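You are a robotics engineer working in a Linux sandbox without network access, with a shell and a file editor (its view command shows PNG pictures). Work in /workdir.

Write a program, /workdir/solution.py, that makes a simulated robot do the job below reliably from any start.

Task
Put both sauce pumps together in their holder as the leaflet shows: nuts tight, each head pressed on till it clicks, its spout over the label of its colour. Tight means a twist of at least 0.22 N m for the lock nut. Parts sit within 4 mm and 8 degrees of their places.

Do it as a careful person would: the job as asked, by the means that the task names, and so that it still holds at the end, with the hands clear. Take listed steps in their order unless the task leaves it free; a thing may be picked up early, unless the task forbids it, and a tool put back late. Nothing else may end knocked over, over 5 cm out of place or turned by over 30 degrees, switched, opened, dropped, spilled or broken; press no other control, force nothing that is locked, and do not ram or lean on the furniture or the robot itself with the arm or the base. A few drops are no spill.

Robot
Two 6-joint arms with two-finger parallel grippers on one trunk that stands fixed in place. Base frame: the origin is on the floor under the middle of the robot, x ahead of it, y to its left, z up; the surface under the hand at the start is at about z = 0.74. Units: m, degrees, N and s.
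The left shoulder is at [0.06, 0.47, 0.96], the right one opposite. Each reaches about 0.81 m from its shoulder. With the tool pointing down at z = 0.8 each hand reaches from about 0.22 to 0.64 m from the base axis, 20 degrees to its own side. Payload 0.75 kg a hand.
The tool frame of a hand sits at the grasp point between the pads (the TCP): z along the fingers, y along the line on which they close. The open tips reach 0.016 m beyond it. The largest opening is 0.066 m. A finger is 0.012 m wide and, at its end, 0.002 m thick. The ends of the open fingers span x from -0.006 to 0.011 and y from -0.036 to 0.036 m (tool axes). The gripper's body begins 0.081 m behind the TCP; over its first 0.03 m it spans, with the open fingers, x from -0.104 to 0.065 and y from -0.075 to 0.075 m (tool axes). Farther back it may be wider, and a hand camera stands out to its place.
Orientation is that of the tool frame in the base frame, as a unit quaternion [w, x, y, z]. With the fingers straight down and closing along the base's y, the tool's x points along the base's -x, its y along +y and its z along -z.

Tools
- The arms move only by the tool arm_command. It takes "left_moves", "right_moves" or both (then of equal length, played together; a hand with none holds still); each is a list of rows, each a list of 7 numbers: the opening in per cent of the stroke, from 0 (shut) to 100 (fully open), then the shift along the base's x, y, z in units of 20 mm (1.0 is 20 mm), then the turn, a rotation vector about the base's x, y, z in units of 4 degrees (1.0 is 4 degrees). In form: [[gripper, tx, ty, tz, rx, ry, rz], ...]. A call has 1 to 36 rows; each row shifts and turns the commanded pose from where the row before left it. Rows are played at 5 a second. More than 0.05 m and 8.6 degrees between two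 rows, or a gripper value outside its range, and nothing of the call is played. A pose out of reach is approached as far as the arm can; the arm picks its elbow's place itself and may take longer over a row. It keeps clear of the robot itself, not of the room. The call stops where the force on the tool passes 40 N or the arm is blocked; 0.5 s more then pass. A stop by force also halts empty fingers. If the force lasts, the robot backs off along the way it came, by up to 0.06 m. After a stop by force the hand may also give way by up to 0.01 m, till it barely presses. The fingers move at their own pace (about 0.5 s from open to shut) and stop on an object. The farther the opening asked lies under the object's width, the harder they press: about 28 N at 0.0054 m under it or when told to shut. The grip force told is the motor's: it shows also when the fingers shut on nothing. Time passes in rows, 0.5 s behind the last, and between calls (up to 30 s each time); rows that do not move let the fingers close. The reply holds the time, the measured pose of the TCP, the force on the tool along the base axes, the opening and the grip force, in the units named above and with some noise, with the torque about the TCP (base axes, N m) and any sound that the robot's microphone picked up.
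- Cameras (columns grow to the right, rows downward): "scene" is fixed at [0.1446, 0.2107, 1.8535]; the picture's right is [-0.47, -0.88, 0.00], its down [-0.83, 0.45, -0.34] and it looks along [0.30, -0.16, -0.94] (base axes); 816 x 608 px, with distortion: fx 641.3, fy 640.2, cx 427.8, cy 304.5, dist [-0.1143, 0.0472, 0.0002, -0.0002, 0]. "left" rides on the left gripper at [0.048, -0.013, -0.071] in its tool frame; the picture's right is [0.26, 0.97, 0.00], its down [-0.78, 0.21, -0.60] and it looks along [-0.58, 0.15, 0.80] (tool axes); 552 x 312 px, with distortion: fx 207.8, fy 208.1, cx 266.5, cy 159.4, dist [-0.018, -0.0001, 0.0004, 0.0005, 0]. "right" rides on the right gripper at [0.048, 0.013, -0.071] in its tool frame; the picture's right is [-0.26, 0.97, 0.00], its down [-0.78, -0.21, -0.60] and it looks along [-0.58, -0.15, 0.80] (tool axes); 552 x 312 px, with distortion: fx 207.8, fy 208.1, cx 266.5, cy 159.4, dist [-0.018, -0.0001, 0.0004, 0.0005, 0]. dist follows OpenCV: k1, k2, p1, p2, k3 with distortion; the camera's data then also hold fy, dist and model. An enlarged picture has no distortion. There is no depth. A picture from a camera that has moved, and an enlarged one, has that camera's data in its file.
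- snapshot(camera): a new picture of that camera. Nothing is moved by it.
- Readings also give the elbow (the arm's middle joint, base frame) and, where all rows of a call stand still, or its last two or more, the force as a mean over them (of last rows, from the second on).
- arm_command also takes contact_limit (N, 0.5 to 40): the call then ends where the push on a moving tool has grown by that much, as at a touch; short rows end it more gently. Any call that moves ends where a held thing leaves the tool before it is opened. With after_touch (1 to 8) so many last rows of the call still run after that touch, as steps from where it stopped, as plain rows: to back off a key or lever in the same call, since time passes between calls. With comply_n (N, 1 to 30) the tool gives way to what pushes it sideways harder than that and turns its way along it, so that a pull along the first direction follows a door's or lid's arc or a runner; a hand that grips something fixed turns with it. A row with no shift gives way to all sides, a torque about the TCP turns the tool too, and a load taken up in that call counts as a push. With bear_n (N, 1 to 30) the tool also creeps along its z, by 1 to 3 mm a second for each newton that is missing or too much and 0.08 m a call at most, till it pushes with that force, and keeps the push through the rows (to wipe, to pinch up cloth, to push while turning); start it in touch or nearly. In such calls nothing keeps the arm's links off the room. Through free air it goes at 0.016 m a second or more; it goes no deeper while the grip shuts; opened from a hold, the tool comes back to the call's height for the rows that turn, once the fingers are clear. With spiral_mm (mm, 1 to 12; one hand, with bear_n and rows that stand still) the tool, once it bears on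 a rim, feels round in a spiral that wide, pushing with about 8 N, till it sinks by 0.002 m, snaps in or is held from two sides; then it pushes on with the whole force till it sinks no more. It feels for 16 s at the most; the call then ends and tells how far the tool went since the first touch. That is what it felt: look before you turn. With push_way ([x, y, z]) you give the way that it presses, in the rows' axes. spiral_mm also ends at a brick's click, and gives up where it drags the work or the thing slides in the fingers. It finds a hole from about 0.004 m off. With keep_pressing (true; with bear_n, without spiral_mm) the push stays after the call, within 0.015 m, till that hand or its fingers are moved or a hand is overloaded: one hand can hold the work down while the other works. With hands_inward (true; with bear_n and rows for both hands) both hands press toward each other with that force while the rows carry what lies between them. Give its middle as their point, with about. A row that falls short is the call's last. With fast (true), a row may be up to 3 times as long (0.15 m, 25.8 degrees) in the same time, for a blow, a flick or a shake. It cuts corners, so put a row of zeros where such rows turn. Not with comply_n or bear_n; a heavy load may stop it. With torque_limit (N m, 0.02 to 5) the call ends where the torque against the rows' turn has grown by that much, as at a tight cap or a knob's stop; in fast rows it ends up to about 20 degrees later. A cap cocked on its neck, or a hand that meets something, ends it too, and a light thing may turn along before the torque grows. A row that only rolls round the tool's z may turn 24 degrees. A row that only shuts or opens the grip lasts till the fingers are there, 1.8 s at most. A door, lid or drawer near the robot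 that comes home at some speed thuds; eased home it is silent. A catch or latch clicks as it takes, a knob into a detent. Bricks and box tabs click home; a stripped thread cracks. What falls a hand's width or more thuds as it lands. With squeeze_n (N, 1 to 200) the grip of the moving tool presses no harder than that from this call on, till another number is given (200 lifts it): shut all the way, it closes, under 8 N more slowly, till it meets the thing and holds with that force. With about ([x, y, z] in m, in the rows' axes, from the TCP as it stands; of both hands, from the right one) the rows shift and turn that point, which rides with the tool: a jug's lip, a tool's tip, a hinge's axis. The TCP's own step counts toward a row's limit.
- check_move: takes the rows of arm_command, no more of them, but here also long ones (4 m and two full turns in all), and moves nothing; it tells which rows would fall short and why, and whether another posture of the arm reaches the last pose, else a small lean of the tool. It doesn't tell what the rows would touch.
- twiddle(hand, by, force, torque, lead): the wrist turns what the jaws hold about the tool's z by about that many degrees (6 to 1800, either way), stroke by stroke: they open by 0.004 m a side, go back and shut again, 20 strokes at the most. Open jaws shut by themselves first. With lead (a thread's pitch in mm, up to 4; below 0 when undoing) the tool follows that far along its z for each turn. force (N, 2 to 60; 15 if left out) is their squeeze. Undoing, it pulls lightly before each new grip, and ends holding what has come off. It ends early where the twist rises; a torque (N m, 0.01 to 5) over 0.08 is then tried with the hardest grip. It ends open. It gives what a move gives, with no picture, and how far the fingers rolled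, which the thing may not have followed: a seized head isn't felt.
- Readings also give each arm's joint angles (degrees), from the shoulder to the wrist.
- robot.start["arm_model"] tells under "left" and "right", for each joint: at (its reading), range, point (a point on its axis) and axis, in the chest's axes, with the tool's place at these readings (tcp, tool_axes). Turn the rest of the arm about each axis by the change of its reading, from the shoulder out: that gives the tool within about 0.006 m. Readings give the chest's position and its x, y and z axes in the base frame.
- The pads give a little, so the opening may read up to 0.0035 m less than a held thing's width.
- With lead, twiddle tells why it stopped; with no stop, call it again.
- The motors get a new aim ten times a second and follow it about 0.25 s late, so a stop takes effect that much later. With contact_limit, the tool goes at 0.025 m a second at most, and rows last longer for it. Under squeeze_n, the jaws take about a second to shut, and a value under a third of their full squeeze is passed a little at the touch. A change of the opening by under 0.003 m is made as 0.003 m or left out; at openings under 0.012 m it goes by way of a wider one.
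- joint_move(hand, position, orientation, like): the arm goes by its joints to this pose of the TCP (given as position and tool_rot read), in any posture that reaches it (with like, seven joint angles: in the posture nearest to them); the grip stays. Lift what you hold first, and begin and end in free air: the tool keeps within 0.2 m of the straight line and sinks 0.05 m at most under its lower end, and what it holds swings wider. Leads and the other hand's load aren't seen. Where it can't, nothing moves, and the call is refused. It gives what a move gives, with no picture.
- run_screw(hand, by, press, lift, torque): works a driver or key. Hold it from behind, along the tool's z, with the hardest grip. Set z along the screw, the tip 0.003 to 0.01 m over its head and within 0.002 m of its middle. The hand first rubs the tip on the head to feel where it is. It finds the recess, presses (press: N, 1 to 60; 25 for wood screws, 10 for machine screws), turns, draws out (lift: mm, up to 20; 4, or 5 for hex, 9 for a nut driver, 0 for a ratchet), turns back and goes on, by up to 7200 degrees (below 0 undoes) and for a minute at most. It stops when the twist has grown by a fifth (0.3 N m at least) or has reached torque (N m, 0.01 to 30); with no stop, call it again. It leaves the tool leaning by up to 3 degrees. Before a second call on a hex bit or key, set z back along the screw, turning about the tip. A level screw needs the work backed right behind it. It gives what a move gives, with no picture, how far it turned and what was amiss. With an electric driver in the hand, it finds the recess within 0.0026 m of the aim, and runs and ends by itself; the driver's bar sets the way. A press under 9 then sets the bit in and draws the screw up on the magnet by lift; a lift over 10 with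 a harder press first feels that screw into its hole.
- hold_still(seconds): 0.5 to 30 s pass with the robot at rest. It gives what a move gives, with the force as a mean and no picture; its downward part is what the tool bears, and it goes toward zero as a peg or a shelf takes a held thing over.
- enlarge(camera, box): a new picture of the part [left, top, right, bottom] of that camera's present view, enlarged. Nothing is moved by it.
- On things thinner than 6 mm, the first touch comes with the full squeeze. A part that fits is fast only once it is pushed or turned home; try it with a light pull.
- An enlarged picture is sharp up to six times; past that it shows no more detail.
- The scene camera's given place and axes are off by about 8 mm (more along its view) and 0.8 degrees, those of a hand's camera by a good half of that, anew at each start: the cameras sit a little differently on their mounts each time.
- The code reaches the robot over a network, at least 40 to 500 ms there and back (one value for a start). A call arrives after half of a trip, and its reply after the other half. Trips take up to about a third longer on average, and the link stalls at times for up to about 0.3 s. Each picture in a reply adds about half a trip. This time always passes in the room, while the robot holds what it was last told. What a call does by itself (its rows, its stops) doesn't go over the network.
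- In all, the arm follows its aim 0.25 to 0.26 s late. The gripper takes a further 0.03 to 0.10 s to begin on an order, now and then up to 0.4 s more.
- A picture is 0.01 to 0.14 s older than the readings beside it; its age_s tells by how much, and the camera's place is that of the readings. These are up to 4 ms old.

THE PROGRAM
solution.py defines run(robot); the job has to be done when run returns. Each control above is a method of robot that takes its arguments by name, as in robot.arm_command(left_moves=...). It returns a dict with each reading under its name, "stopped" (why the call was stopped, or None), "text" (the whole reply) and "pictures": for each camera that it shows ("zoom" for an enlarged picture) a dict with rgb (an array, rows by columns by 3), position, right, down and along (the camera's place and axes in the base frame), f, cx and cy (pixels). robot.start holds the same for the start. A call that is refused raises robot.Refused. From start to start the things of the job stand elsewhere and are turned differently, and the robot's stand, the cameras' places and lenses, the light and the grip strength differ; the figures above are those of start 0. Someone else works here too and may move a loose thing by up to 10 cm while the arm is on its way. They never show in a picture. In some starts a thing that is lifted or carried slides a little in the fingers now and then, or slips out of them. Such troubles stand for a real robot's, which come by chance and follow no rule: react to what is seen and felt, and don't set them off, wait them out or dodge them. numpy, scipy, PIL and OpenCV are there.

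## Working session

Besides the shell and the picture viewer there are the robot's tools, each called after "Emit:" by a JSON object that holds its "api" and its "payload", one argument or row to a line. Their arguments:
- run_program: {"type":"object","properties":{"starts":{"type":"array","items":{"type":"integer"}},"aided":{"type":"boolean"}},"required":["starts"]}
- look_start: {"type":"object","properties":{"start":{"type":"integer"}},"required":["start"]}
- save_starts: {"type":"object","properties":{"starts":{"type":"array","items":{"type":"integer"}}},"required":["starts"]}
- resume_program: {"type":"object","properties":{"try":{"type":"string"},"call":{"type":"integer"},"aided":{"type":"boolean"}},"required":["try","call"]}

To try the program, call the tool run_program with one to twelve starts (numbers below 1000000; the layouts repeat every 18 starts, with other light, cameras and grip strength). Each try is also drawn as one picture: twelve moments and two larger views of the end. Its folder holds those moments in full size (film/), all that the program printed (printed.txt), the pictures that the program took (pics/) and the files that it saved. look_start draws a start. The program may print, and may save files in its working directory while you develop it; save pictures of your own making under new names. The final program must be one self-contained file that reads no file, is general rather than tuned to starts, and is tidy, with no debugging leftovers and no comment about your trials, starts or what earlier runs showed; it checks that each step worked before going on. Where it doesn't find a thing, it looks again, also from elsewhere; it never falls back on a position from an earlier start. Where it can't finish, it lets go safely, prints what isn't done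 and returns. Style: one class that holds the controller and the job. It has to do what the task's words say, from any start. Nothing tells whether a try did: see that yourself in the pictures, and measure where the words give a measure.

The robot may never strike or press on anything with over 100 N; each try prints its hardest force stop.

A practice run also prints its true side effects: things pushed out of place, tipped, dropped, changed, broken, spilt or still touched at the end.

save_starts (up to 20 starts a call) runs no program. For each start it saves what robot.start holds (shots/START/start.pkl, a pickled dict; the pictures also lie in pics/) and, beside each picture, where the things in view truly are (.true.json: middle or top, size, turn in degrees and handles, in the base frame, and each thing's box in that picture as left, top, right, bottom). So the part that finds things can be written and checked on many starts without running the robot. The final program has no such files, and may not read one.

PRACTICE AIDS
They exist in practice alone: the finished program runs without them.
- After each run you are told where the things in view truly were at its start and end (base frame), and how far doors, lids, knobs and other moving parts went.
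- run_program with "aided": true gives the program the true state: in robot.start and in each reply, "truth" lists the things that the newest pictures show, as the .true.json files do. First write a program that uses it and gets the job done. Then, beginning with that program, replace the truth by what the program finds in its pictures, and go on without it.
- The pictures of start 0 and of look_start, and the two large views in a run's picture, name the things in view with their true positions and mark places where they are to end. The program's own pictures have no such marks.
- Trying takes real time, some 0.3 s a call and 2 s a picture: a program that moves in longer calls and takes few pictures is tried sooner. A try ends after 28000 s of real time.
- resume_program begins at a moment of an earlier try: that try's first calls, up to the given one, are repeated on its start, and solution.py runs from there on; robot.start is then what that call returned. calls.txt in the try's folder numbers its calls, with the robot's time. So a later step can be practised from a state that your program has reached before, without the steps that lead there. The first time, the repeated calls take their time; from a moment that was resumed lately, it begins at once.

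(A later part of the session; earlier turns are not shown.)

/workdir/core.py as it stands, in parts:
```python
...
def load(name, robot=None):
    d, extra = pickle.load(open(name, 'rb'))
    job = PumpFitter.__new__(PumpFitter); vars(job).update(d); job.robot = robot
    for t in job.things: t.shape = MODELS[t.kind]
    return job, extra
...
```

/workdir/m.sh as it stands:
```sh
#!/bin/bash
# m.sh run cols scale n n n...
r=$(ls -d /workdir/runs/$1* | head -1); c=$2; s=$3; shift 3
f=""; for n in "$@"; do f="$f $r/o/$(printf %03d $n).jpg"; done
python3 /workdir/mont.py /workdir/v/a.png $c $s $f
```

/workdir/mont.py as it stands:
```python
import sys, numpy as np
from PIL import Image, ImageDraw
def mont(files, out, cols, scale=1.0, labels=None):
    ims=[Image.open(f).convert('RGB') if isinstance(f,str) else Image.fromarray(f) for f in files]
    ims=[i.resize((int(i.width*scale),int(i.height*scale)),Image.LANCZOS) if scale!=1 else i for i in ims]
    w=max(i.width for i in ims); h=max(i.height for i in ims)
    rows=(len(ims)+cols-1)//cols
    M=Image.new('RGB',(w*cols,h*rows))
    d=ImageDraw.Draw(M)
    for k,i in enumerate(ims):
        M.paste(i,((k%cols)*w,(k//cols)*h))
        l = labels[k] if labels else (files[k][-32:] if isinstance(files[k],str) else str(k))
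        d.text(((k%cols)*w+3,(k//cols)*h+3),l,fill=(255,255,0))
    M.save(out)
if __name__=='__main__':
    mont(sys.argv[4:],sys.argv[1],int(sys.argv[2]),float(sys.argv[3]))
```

Emit:
{"api": "resume_program", "payload": {
  "try": "runs/025_start0",
  "call": 550,
  "aided": true
}}

```text
start 0: the program ran to its end; ended at 1435 s after 32 calls; force stops 0; side effects: none; picture: runs/026_start0/film.png
truly, at the start (base frame, m): sauce pump holder middle [0.422, 0.013, 0.787], turned 85.0 degrees; square sauce jar middle [0.562, 0.402, 0.8], turned 143.0 degrees; jar cover middle [0.388, 0.397, 0.76], turned -92.0 degrees; pump barrel middle [0.535, -0.191, 0.808], turned -90.0 degrees; pump plunger middle [0.535, -0.326, 0.795], turned -90.0 degrees; return spring middle [0.46, -0.191, 0.775], turned -90.0 degrees; valve ball middle [0.39, -0.191, 0.753], turned -90.0 degrees; portion collar middle [0.315, -0.191, 0.752], turned -90.0 degrees; square sauce jar middle [0.533, 0.255, 0.8], turned -92.0 degrees; jar cover middle [0.368, 0.261, 0.76], turned 179.0 degrees; pump barrel middle [0.535, -0.256, 0.808], turned -90.0 degrees; pump plunger middle [0.572, -0.416, 0.795], turned -75.0 degrees; return spring middle [0.46, -0.256, 0.775], turned -90.0 degrees; valve ball middle [0.39, -0.256, 0.753], turned -90.0 degrees; portion collar middle [0.315, -0.256, 0.752], turned -90.0 degrees; lock nut middle [0.45, -0.313, 0.757], turned -90.0 degrees
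truly, at the end (base frame, m): sauce pump holder middle [0.423, 0.013, 0.787], turned 85.0 degrees; square sauce jar middle [0.403, 0.076, 0.807], turned 85.0 degrees; jar cover middle [0.404, 0.076, 0.868], turned -96.0 degrees; pump barrel middle [0.39, -0.046, 0.831], turned -66.0 degrees; pump plunger middle [0.404, 0.077, 0.906], turned -44.0 degrees; portion collar middle [0.315, -0.192, 0.752], turned -90.0 degrees; square sauce jar middle [0.389, -0.044, 0.807], turned 174.0 degrees; jar cover middle [0.39, -0.045, 0.868], turned 174.0 degrees; pump plunger middle [0.39, -0.047, 0.906], turned -21.0 degrees; portion collar middle [0.404, 0.077, 0.906], turned -71.0 degrees; lock nut middle [0.45, -0.313, 0.757], turned -90.0 degrees; red pump head middle [0.373, 0.059, 0.955], turned -60.0 degrees; lock nut middle [0.404, 0.076, 0.886], turned -80.0 degrees; yellow pump head middle [0.316, -0.487, 0.753], turned -71.0 degrees; sauce jar tray middle [0.46, 0.326, 0.746], turned -92.0 degrees; sauce pump tray middle [0.425, -0.291, 0.752], turned -90.0 degrees
```

```bash
cd /workdir; cat runs/026*/log.txt | grep -v '^left_' | cut -c1-330
```

```text
head [ 0.37 -0.33  0.74] 179.56346033018008
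  hold cost 0.0 tilt 35
   look 552 right red head 0.81 [ 0.47 -0.15 -0.    0.05 -0.18  0.02] n72 s2.0
   look 554 right red head 0.81 [-0.27  0.1  -0.07  0.04 -0.11 -0.47] n98 s1.8
  at grasp [-0.06 -0.68 -1.15  0.08  0.33 -0.16]
  shut 0.0363 28.0 [-0.51 -0.62 -0.87  0.36  0.18  0.18]
  lifted 0.0363
   look 560 right red head 0.80 [0.11 0.47 0.56 1.47 2.03 0.83] n84 s1.5
   look 562 right red head 0.82 [ 0.09  0.31 -0.14  0.08  0.22  0.19] n85 s0.7
   look 562 right plunger 1.00 [-0.43  0.03  0.02 -0.01 -0.01  0.  ] n14 s0.8
   look 563 left plunger 0.94 [ 0.05  0.09  0.03 -0.    0.   -0.  ] n19 s0.9
      moved red head (np.float64(0.76), np.float64(3.5))
   look 563 left red head 0.77 [-0.67 -0.17  0.51  0.4   1.32  0.37] n70 s2.2
  off [-0.89 -0.61 -2.33 -0.6   2.24  0.82] change [-0.36 -0.    0.11 -0.47 -1.45 -0.51]
== mark headlined call 566 t 1409 01:08:12
entered [([0.37, 0.06, 0.965], -64.0, 2, 0.948), ([0.402, 0.075, 0.906], -51.0, 1, 0.856)] [0.07, -0.08, 0.0] [-1.9, -2.8, -0.9] None []
   look 568 left red head 0.84 [-0.07 -0.   -0.2   0.06  0.03  0.24] n69 s0.7
   look 568 left plunger 0.90 [ 0.07  0.1  -0.01  0.   -0.    0.  ] n14 s0.7
   look 569 right red head 0.84 [-0.06 -0.01  0.22 -0.23 -0.56 -0.02] n86 s1.6
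   look 569 right plunger 1.00 [-0.02 -0.04  0.   -0.    0.01 -0.  ] n12 s0.5
   look 570 left nut 0.96 [ 0.9  -0.21 -0.28 -0.04 -0.02  0.  ] n57 s3.2
F 4 [405.48  74.33 951.19] [([0.371, 0.062, 0.963], -64.0, 3, 0.945), ([0.403, 0.077, 0.906], -50.0, 1, 0.856)] [-0.1, 0.1, -0.02] [1.2, 1.2, 6.1] None []
t: 1416.3
F 8 [406.12  74.74 950.4 ] [([0.372, 0.062, 0.961], -63.0, 4, 0.944), ([0.403, 0.077, 0.906], -50.0, 1, 0.856)] [-0.14, 0.1, -0.04] [1.5, 0.4, 9.9] None []
t: 1418.1
F 12 [406.68  75.69 950.06] [([0.373, 0.063, 0.961], -63.0, 4, 0.943), ([0.403, 0.078, 0.906], -50.0, 2, 0.856)] [-0.1, 0.07, -0.01] [0.6, 1.1, 11.4] None []
t: 1420.0
F 16 [407.26  76.96 949.73] [([0.373, 0.064, 0.96], -63.0, 5, 0.941), ([0.404, 0.078, 0.906], -50.0, 2, 0.856)] [-0.15, 0.07, 0.01] [-0.8, -1.6, 15.3] None []
t: 1421.9
F 20 [408.72  78.68 948.96] [([0.374, 0.065, 0.961], -64.0, 2, 0.944), ([0.404, 0.079, 0.906], -49.0, 2, 0.856)] [-0.15, 0.09, 0.02] [-1.4, -3.1, 18.3] None []
t: 1423.8
F 25 [410.17  80.89 943.82] [([0.374, 0.067, 0.959], -65.0, 3, 0.942), ([0.405, 0.079, 0.906], -50.0, 3, 0.856)] [-0.09, 0.09, -0.01] [-3.0, -5.3, 23.4] None ['heard: snap']
t: 1425.6
F 30 [411.7   83.71 942.84] [([0.375, 0.069, 0.96], -66.0, 5, 0.942), ([0.405, 0.08, 0.907], -50.0, 4, 0.856)] [-0.05, 0.08, 0.01] [-3.2, -7.3, 28.4] None []
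t: 1427.4
   look 578 left red head 0.43 [0. 0. 0. 0. 0. 0.] n69 s1.4
up [([0.37, 0.062, 0.958], -68.0, 2, 0.943), ([0.403, 0.076, 0.906], -52.0, 1, 0.856)] [0.23, -0.12, 0.07] [3.9, 4.9, 22.7] None []
   look 582 left red head 0.93 [ 3.52  0.3  -3.08  1.47 -3.38 -0.06] n90 s4.0
end [([0.373, 0.059, 0.955], -60.0, 5, 0.936), ([0.404, 0.077, 0.906], -44.0, 0, 0.856)] [-0.12, 0.02, 0.02] [0.8, 1.2, -0.7] None []
```

```bash
cd /workdir && ./m.sh 026 3 .55 554 562 563 568 578 582; python3 - <<'E'
from PIL import Image
import glob
print(sorted(glob.glob('/workdir/runs/026*/film/*')))
E
```

```text
['/workdir/runs/026_start0/film/00_1260s.png', '/workdir/runs/026_start0/film/01_1260s.png', '/workdir/runs/026_start0/film/02_1329s.png', '/workdir/runs/026_start0/film/03_1329s.png', '/workdir/runs/026_start0/film/04_1329s.png', '/workdir/runs/026_start0/film/05_1329s.png', '/workdir/runs/026_start0/film/06_1402s.png', '/workdir/runs/026_start0/film/07_1402s.png', '/workdir/runs/026_start0/film/08_1402s.png', '/workdir/runs/026_start0/film/09_1402s.png', '/workdir/runs/026_start0/film/10_1435s.png', '/workdir/runs/026_start0/film/11_1435s.png']
```

View /workdir/v/a.png

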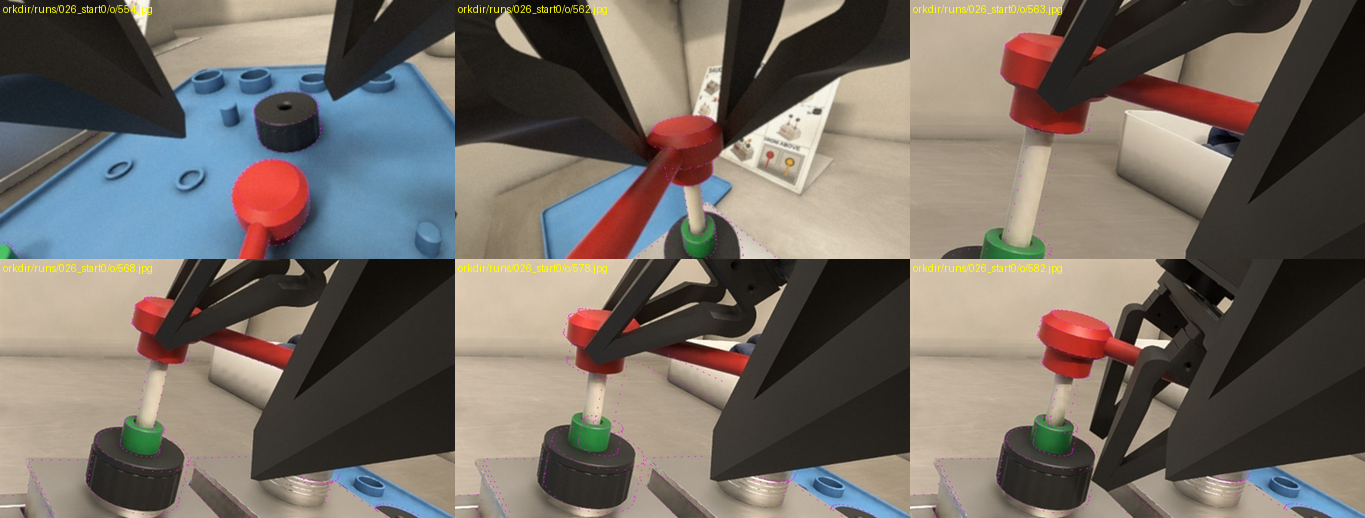

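View /workdir/runs/026_start0/film.png

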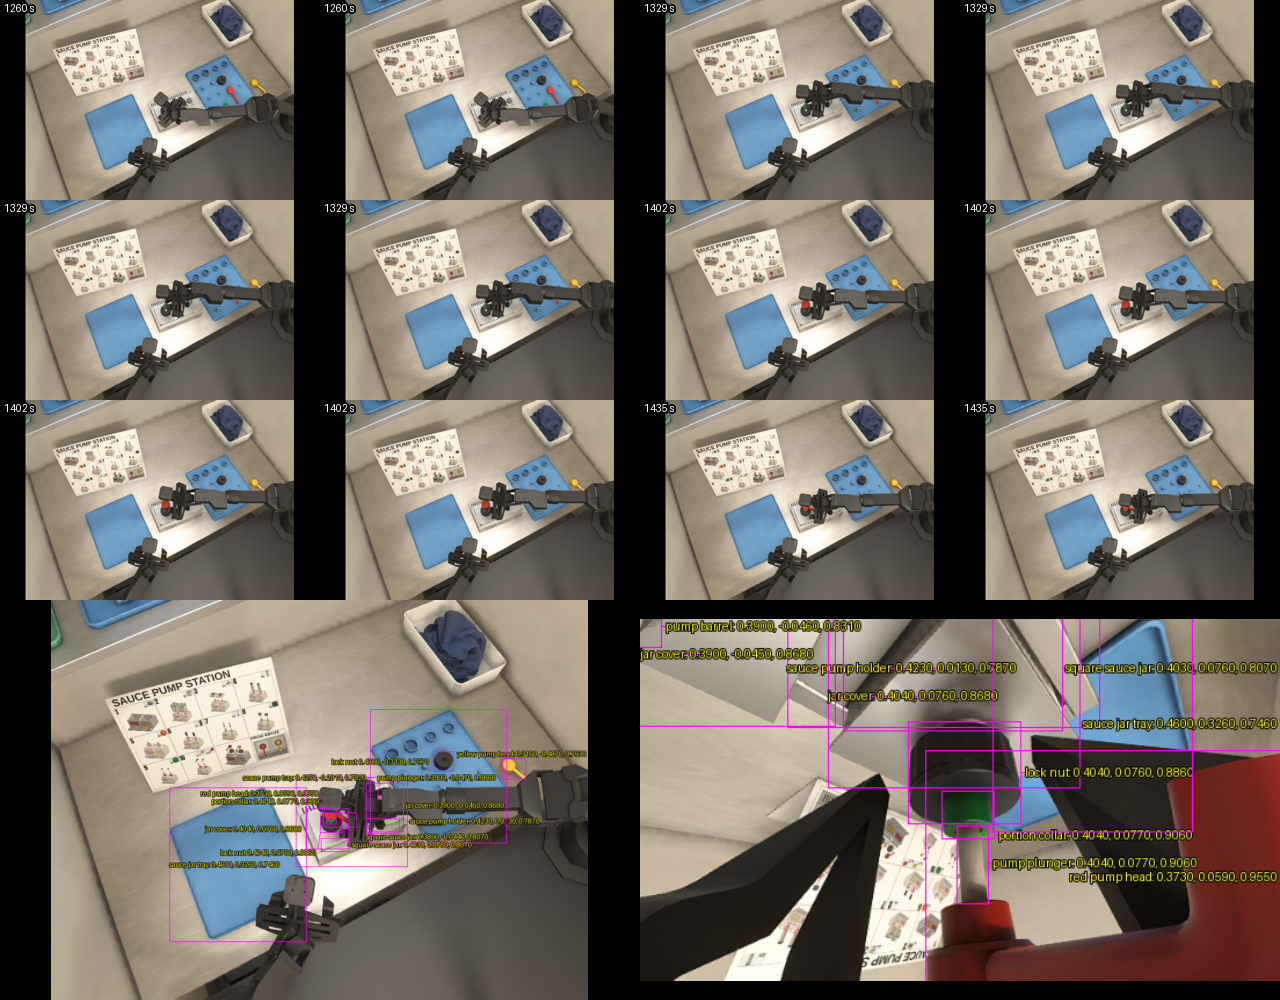

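```bash
cd /workdir
python3 - <<'E'
import json,glob,pickle,numpy as np
from core import *
st=pickle.load(open('shots/0/start.pkl','rb')); print(st['arm_model']['right']['range'])
for d in sorted(glob.glob('runs/021*/views.pkl')):
    job,e=load(d)
    print(d,[(t['name'],t['centre'],t['size'],t['yaw']) for t in {x['name']:x for x in e['truth']+e['truth2']}.values() if 'tray' in t['name'] or 'bin' in t['name']])
names=set()
for s in range(18):
    tr=[]
    for f in glob.glob('shots/%d/pics/*.true.json'%s):
        j=json.load(open(f)); tr+= j if isinstance(j,list) else j.get('things',[])
    names|={t['name'] for t in tr}
print(names)
E
grep -h "tray" runs/02[456]*/log.txt | head -3; python3 - <<'E'
import sys; sys.path.insert(0,'/workdir')
import os; os.chdir('/workdir')
from core import *
from mont import mont
job,e=load('runs/021_start11/views.pkl'); vs=e['views']
mont([vs[i].rgb[::-1,::-1].copy() for i in (1,4,5,8,11,12)],'v/a.png',3,.85)
E
```

```text
[[-175.0, 175.0], [-104.0, 70.0], [0.0, 0.0], [2.0, 178.0], [-175.0, 175.0], [-105.0, 126.0], [-175.0, 175.0]]
runs/021_start1/views.pkl []
runs/021_start11/views.pkl []
runs/021_start14/views.pkl []
runs/021_start3/views.pkl []
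runs/021_start4/views.pkl []
runs/021_start8/views.pkl []
{'valve ball', 'sauce pump holder', 'jar cover', 'square sauce jar', 'portion collar', 'lock nut', 'return spring', 'pump barrel', 'pump plunger'}
```

View /workdir/v/a.png

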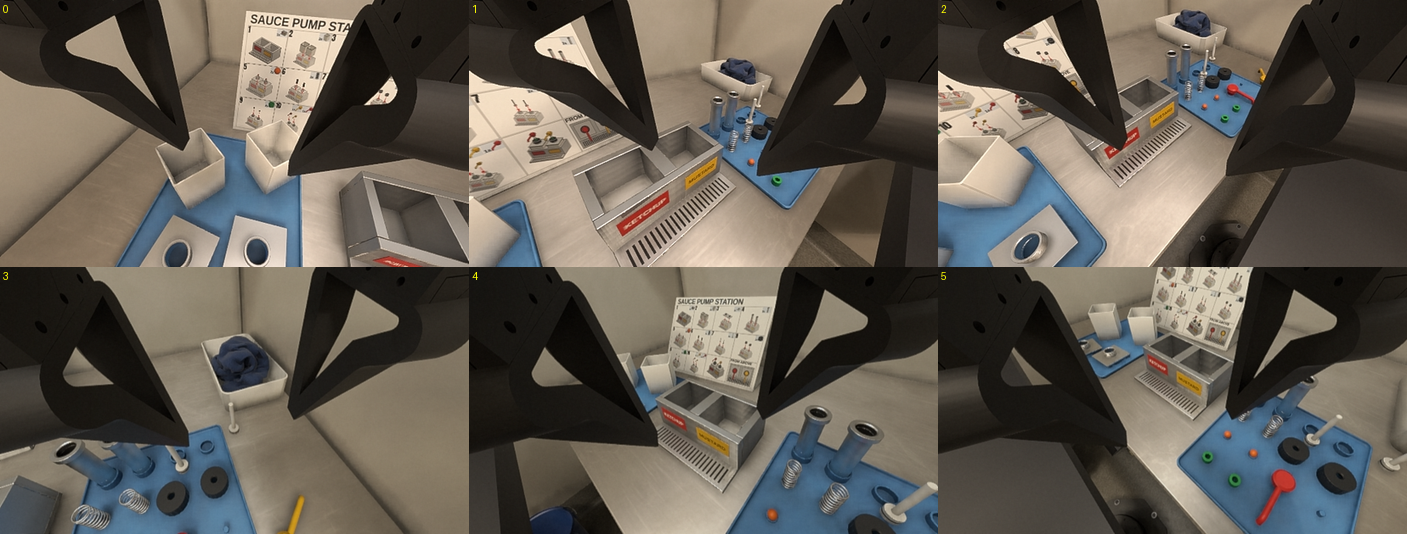

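```bash
cd /workdir && ls && wc -l src/*.py && cat mk.sh
```

```text
core.py
dims.py
job.py
kin.py
lib0.py
m.sh
meas.py
mk.sh
mont.py
old
pics
runs
s0.pkl
s21.pkl
shapes.py
shots
solution.py
src
start0
t1.py
t2.py
t3.py
t4.py
t5.py
v
vis.py
  140 src/a_geom.py
  216 src/b_shapes.py
  237 src/c_vision.py
  290 src/d_ctl.py
   63 src/dev.py
  261 src/e2_job.py
   65 src/e_job.py
    5 src/sv.py
   27 src/x.py
 1304 total
#!/bin/bash
cd /workdir
if [ "$1" = final ]; then cat src/a_geom.py src/b_shapes.py src/c_vision.py src/d_ctl.py src/e_job.py src/e2_job.py src/f_run.py > solution.py
else cat src/a_geom.py src/b_shapes.py src/c_vision.py src/d_ctl.py src/e_job.py src/e2_job.py src/dev.py > core.py; cat core.py src/${1:-x}.py > solution.py; fi
python3 -c "import ast;ast.parse(open('solution.py').read())"
```

```bash
cd /workdir && cat src/a_geom.py src/b_shapes.py
```

```text
"""Put two sauce pumps together in their holder.

The hand cameras fit edge models of the parts. One Kalman filter holds the parts' poses together
with what is wrong in the arms' readings and in the cameras' mounts. The left hand sets in jars
and covers, the right hand everything else. Lengths are in metres and angles in radians.
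"""
from types import SimpleNamespace as Record

import cv2
import numpy as np
from scipy.linalg import block_diag
from scipy.spatial.transform import Rotation

DEG = np.pi / 180
UP = np.array([0., 0., 1.])
JOINTS = [0, 1, 3, 4, 5, 6]
TABLE, TRAY = .74, .745


# ---------------------------------------------------------------- geometry

def turn(vector):
    return Rotation.from_rotvec(vector).as_matrix()


def pose(p=(0, 0, 0), R=None, yaw=0.):
    T = np.eye(4)
    T[:3, :3] = turn(UP * yaw) if R is None else R
    T[:3, 3] = p
    return T


def inv(T):
    return pose(-T[:3, :3].T @ T[:3, 3], T[:3, :3].T)


def apply(T, P):
    return np.asarray(P, float) @ T[:3, :3].T + T[:3, 3]


def norm(v):
    return np.linalg.norm(v, axis=-1)


def unit(v):
    return v / np.maximum(norm(v), 1e-12)[..., None]


def wrap(angle, period=2 * np.pi):
    return (angle + period / 2) % period - period / 2


def heading(angle):
    return np.stack([np.cos(angle), np.sin(angle), 0 * angle], -1)


def bearing(v):
    return np.arctan2(v[1], v[0])


def lean(T):
    """How far the frame's z is from upright."""
    return np.arccos(np.clip(T[2, 2], -1, 1))


def raised(T, height):
    return pose(UP * height) @ T


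def small(step):
    """The motion made of the shift step[:3] and the turn step[3:]."""
    return pose(step[:3], turn(step[3:]))


def about(pivot, step):
    """The same, turning about pivot."""
    return pose(pivot) @ small(step) @ pose(-pivot)


def gap(T, F):
    """The shift and turn that take the frame F to T."""
    return np.r_[T[:3, 3] - F[:3, 3], Rotation.from_matrix(T[:3, :3] @ F[:3, :3].T).as_rotvec()]


def between(A, B, s):
    return about(A[:3, 3], s * gap(B, A)) @ A


def lever(T, pivot):
    """Takes a small motion in the frame T to the same motion in base axes about pivot."""
    R = T[:3, :3]
    return np.block([[R, np.cross(R.T, pivot - T[:3, 3]).T], [np.zeros((3, 3)), R]])


def aimed(point, yaw, tilt, depth=0.):
    """The tool pose that points down, tilted toward yaw, with point that far beyond its TCP."""
    R = turn(UP * yaw) @ turn([0, np.pi - tilt, 0])
    return pose(np.asarray(point, float) - depth * R[:, 2], R)


# ---------------------------------------------------------------- the arms

def chain(arm, q):
    """The tool pose at the joint angles q, with a point on each joint's axis and the axes."""
    M, points, axes = np.eye(4), [], []
    for point, axis, R in zip(arm.points, arm.axes, turn(arm.axes * (q - arm.rest)[:, None])):
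        points.append(apply(M, point))
        axes.append(M[:3, :3] @ axis)
        M = M @ pose(point - R @ point, R)
    return M @ arm.tool, np.array(points), np.array(axes)


def jacobian(points, axes, pivot):
    return np.c_[np.cross(axes, pivot - points), axes].T


def solve(arm, T, q):
    """Joint angles near q that give the tool pose T."""
    for _ in range(20):
        F, points, axes = chain(arm, q)
        J, miss = jacobian(points, axes, F[:3, 3]), gap(T, F)
        if norm(miss) < 1e-6:
            break
        step = np.linalg.solve(J.T @ J + 1e-6 * np.eye(6), J.T @ miss)
        q = q + step / max(1, abs(step).max() / .3)
    return q


def loads(arm, q):
    """Roughly the torque of the arm's own weight on each joint."""
    T, points, axes = chain(arm, q)
    weights = ((points[1:3].mean(0), 8, 2), (points[[2, 4]].mean(0), 7, 4), (apply(T, [0, 0, -.11]), 9, 6))
    return sum(-w * jacobian(points, axes, at)[2] * (np.arange(6) < carriers) for at, w, carriers in weights)


def stretch(arm, T):
    """How far the wrist is from the shoulder at the tool pose T."""
    return norm(apply(T, [0, 0, -.2]) - arm.points[1])


# ---------------------------------------------------------------- models of the parts
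# A model is a list of pieces. Wires give edges: a sharp edge has no radius, a round rod shows two
# outlines. Solids hide what is behind them, bulk is only in the way. Spots have a known colour.

def wire(points, tangents, radius=0.):
    points = np.array(points, float)
    return [('wire', np.c_[points, unit(np.broadcast_to(tangents, points.shape)), np.full(len(points), radius)])]


def line(a, b, radius=0., spacing=.006):
    a, b = np.array(a, float), np.array(b, float)
    n = max(2, int(norm(b - a) / spacing))
    return wire(a + np.outer((np.arange(n) + .5) / n, b - a), b - a, radius)


def frame(x, y0, y1, z, shift=0., spacing=.006, trim=0., radius=0.):
    corners = np.array([(shift - x, y0, z), (shift + x, y0, z), (shift + x, y1, z), (shift - x, y1, z)])
    sides = zip(corners, np.roll(corners, 1, 0))
    return sum((line(a + trim * unit(b - a), b - trim * unit(b - a), radius, spacing) for a, b in sides), [])


def square(half, z, shift=0., **options):
    return frame(half, -half, half, z, shift, **options)


def ring(radius, z, n=32):
    a = np.arange(n) * 2 * np.pi / n
    return wire(radius * heading(a) + UP * z, heading(a + np.pi / 2))


def block(x0, x1, y0, y1, z0, z1):
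    return [('solid', np.c_[np.r_[np.eye(3), -np.eye(3)], [x1, y1, z1, -x0, -y0, -z0]])]


def rod(radius, z0, z1, spacing=.005):
    sides = np.c_[heading(np.arange(20) * np.pi / 10), np.full(20, .985 * radius)]
    outline = line(UP * z0, UP * z1, radius, spacing) if spacing else []
    return outline + [('solid', np.r_[sides, [[0, 0, 1, z1], [0, 0, -1, -z0]]])]


def spots(colour, radius, z, n=8):
    return [(colour, radius * heading(np.arange(n) * 2 * np.pi / n) + UP * z)]


def bulk(pieces):
    return [('bulk', data) for _, data in pieces]


def model(pieces, period=0., stride=5 * DEG, sunk=0., rough=.00015, wiry=False):
    """The part looks the same after a turn of period, much the same after one of stride.

    A stand on the tray may hide it up to the height sunk. Its edges are true to about rough.
    Of a wiry part only the outline counts."""
    def of(*kinds):
        return [data for kind, data in pieces if kind in kinds]
    return Record(wires=np.concatenate([np.zeros((0, 7)), *of('wire')]), solids=of('solid'), balls=of('ball'),
                  bulk=of('solid', 'bulk'), period=period, stride=stride, sunk=sunk, rough=rough, wiry=wiry,
                  spots=[piece for piece in pieces if piece[0] not in ('wire', 'solid', 'ball', 'bulk')])


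def holder_model():
    pieces = frame(.122, -.0615, .0615, .095) + frame(.122, -.1155, -.0615, .012)
    pieces += frame(.122, -.1155, .0615, 0, spacing=.012) + block(-.122, .122, -.1155, .0615, 0, .012)
    pieces += block(-.122, .122, .047, .0615, 0, .095) + block(-.122, .122, -.0615, -.047, 0, .095)
    pieces += block(-.013, .013, -.06, .06, 0, .095)
    for side in (-1, 1):
        pieces += square(.047, .095, .06 * side) + block(*sorted((.107 * side, .122 * side)), -.06, .06, 0, .095)
        for y in (-.0615, .0615):
            pieces += line((.122 * side, y, .012), (.122 * side, y, .095), 0, .008)
    return model(pieces, 2 * np.pi, rough=.0003)


def jar_model():
    pieces = square(.044, .1088, trim=.004, radius=.0013) + square(.0435, 0, trim=.005)
    pieces += block(-.047, .047, -.047, .047, .106, .1086)
    for corner in heading(np.arange(1, 8, 2) * np.pi / 4) * 2 ** .5:
        pieces += line(.0405 * corner + UP * .003, .0423 * corner + UP * .108, .003, .01)
    sides = np.c_[heading(np.arange(8) * np.pi / 4)[:, :2], [-.0164, -.0232] * 4, [.0435, .0603] * 4]
    pieces += [('solid', np.r_[sides, [[0, 0, 1, .108], [0, 0, -1, 0]]])]
    return model(pieces + spots('pale', .04, .11) + spots('pale', .04, .03), np.pi / 2, rough=.0003)


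def cover_model():
    pieces = square(.0485, .012) + square(.0485, .0086) + block(-.0485, .0485, -.0485, .0485, .0086, .012)
    pieces += ring(.021, .03) + ring(.0176, .0307) + rod(.021, .012, .0303, .004) + block(-.041, .041, -.041, .041, 0, .01)
    return model(pieces + spots('pale', .038, .012), np.pi / 2, rough=.0002)


def head_model(colour):
    pieces = ring(.0193, .014) + ring(.0193, .0235) + ring(.0155, .0278) + ring(.013, 0, 24)
    pieces += rod(.0193, .014, .0235, .003) + rod(.0155, .0235, .0278, 0) + rod(.013, 0, .014, .003)
    pieces += line((.023, 0, .0188), (.066, 0, .017), .0049, .003) + line((.0805, 0, .012), (.0835, 0, .004), .0049, .003)
    pieces += spots(colour, .012, .027) + [(colour, np.linspace((.025, 0, .018), (.075, 0, .016), 8))]
    return model(pieces + bulk(block(0, .088, -.005, .005, .002, .024)), 2 * np.pi)


def finger_lines(width, side):
    """Corners of a finger's tip and the ways its four edges run back from there, in the tool frame."""
    tip = np.array([[-2.45, 0, 18.3], [7.35, 0, 18.3], [7.35, 2.4, 18.3], [-2.45, 2.4, 18.3]]) / 1000
    back = np.array([[-.358, .097, -1], [.193, .097, -1], [.193, .437, -1], [-.358, .437, -1]])
    return (tip + [0, width / 2, 0]) * [1, side, 1], back * [1, side, 1]


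def finger_hulls(width):
    """Corners of the convex pieces that make up the fingers."""
    hulls = []
    for side in (-1, 1):
        tip, back = finger_lines(width, side)
        knuckle = [(x, side * (width / 2 + y), z) for x, z in ((.0195, -.034), (.021, -.058)) for y in (.008, .036)]
        hulls += [np.r_[tip, tip + .075 * back], np.r_[knuckle, tip + .045 * back, tip + .075 * back]]
    return hulls


def fingers_model(width):
    pieces = []
    for side in (-1, 1):
        tip, back = finger_lines(width, side)
        pieces += line(tip[0], tip[1], 0, .0012)
        for i in (0, 2):
            pieces += line(tip[i] + .002 * back[i], tip[i] + .04 * back[i], 0, .002)
    return model(pieces)


MODELS = {
    'holder': holder_model(),
    'jar': jar_model(),
    'cover': cover_model(),
    'barrel': model(ring(.0205, .126) + ring(.0205, .117) + ring(.0125, .1257) + rod(.016, .005, .117, .008) + rod(.013, 0, .005, 0)
                    + rod(.0205, .117, .126, .003) + spots('pale', .0175, .126) + spots('black', .004, .126), sunk=.016),
    'ball': model([('ball', (.008, .008))] + spots('orange', .003, .01) + bulk(rod(.008, 0, .016, 0))),
    'spring': model(ring(.012, .0595, 24) + ring(.012, .0005, 24) + rod(.012, .001, .059, .003), rough=.0004, wiry=True),
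    'plunger': model(ring(.0125, .017, 20) + ring(.005, .1, 10) + rod(.0125, 0, .017, .004) + rod(.005, .017, .1)
                     + spots('pale', .009, .017) + [('pale', np.linspace(UP * .02, UP * .1, 8))], sunk=.01),
    'nut': model(ring(.0257, .025) + ring(.026, 0) + rod(.026, 0, .025, .004) + spots('black', .018, .025)),
    'collar': model(ring(.011, .0134, 24) + ring(.011, 0, 24) + ring(.0054, .0132, 12) + rod(.011, 0, .0134, .003)
                    + spots('green', .008, .014)),
    'red head': head_model('red'),
    'yellow head': head_model('yellow'),
}
DRIP_TRAY = model(frame(.122, -.1155, -.0615, .012) + line((-.122, -.1155, 0), (.122, -.1155, 0)))


def hand_points(width):
    """Points on the outside of a hand, in its tool frame."""
    points = []
    for side in (-1, 1):
        tip, back = finger_lines(width, side)
        for s in (0, .008, .016, .025, .035, .05, .065, .08):
            corners = tip + s * back
            points += [corners, (corners + np.roll(corners, 1, 0)) / 2]
    body = np.meshgrid(np.linspace(-.104, .04, 8), np.linspace(-.075, .075, 9), [-.081, -.11, -.15])
    camera = np.meshgrid([.045, .066], [-.023, 0, .023], [-.068, -.09])
    return np.concatenate(points + [np.stack(grid, -1).reshape(-1, 3) for grid in (body, camera)])


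def shape_points(shape):
    return outline(shape, np.array([1., 0, 0]))[0]


def clearance(P, bodies):
    """Roughly how near the points come to the bodies."""
    least = 1.
    for shape, T in bodies:
        near = apply(inv(T), P[norm(P - T[:3, 3]) < .22])
        for planes in shape.bulk:
            least = (near @ planes[:, :3].T - planes[:, 3]).max(1).min(initial=least)
    return least


def outline(shape, eye):
    """Points and tangents of the model's edges as seen from eye, all in its own frame."""
    P, D, r = shape.wires[:, :3], shape.wires[:, 3:6], shape.wires[:, 6:]
    for radius, z in shape.balls:
        view = unit(eye - UP * z)
        flat = unit(np.cross(view, [.3, .5, .1]))
        a = np.arange(16)[:, None] * np.pi / 16
        P, D = np.tile(UP * z, (16, 1)), flat * np.cos(a) + np.cross(view, flat) * np.sin(a)
        r = np.full((16, 1), radius)
    toward = eye - P - ((eye - P) * D).sum(1, keepdims=True) * D
    k = np.minimum(r / np.maximum(norm(toward), 1e-6)[:, None], 1)
    middle, aside = P + r * k * unit(toward), r * np.sqrt(1 - k * k) * np.cross(D, unit(toward))
    thick = r[:, 0] > 0
    return np.r_[middle + aside, (middle - aside)[thick]], np.r_[D, D[thick]]


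def hidden(shape, P, eye):
    """Which points lie behind the model's solids, all in its own frame."""
    covered = np.zeros(len(P), bool)
    for planes in shape.solids:
        a, b = (X @ planes[:, :3].T - planes[:, 3] + .0004 for X in (P, eye))
        s = a / np.where(a == b, 1, a - b)
        enter, leave = np.where((a > 0) & (b <= 0), s, 0).max(1), np.where((a <= 0) & (b > 0), s, 1).min(1)
        covered |= (enter < leave) & ~((a > 0) & (b > 0)).any(1)
    return covered


def unhidden(P, eye, bodies):
    keep = np.ones(len(P), bool)
    for shape, T in bodies:
        back = inv(T)
        keep[keep] = ~hidden(shape, apply(back, P[keep]), apply(back, eye))
    return keep


def edges(shape, T, eye, others=(), floor=-1.):
    """The edges of the model at T that show from eye, above the height floor in its own frame."""
    own_eye = apply(inv(T), eye)
    P, D = outline(shape, own_eye)
    keep = P[:, 2] >= floor
    if shape.wiry:
        keep &= (P[:, 2] < P[:, 2].max()) | (((own_eye - P) * P)[:, :2].sum(1) < 0)
    P, D = apply(T, P[keep]), D[keep] @ T[:3, :3].T
    keep = unhidden(P, eye, [(shape, T), *others])
    return P[keep], D[keep]
```

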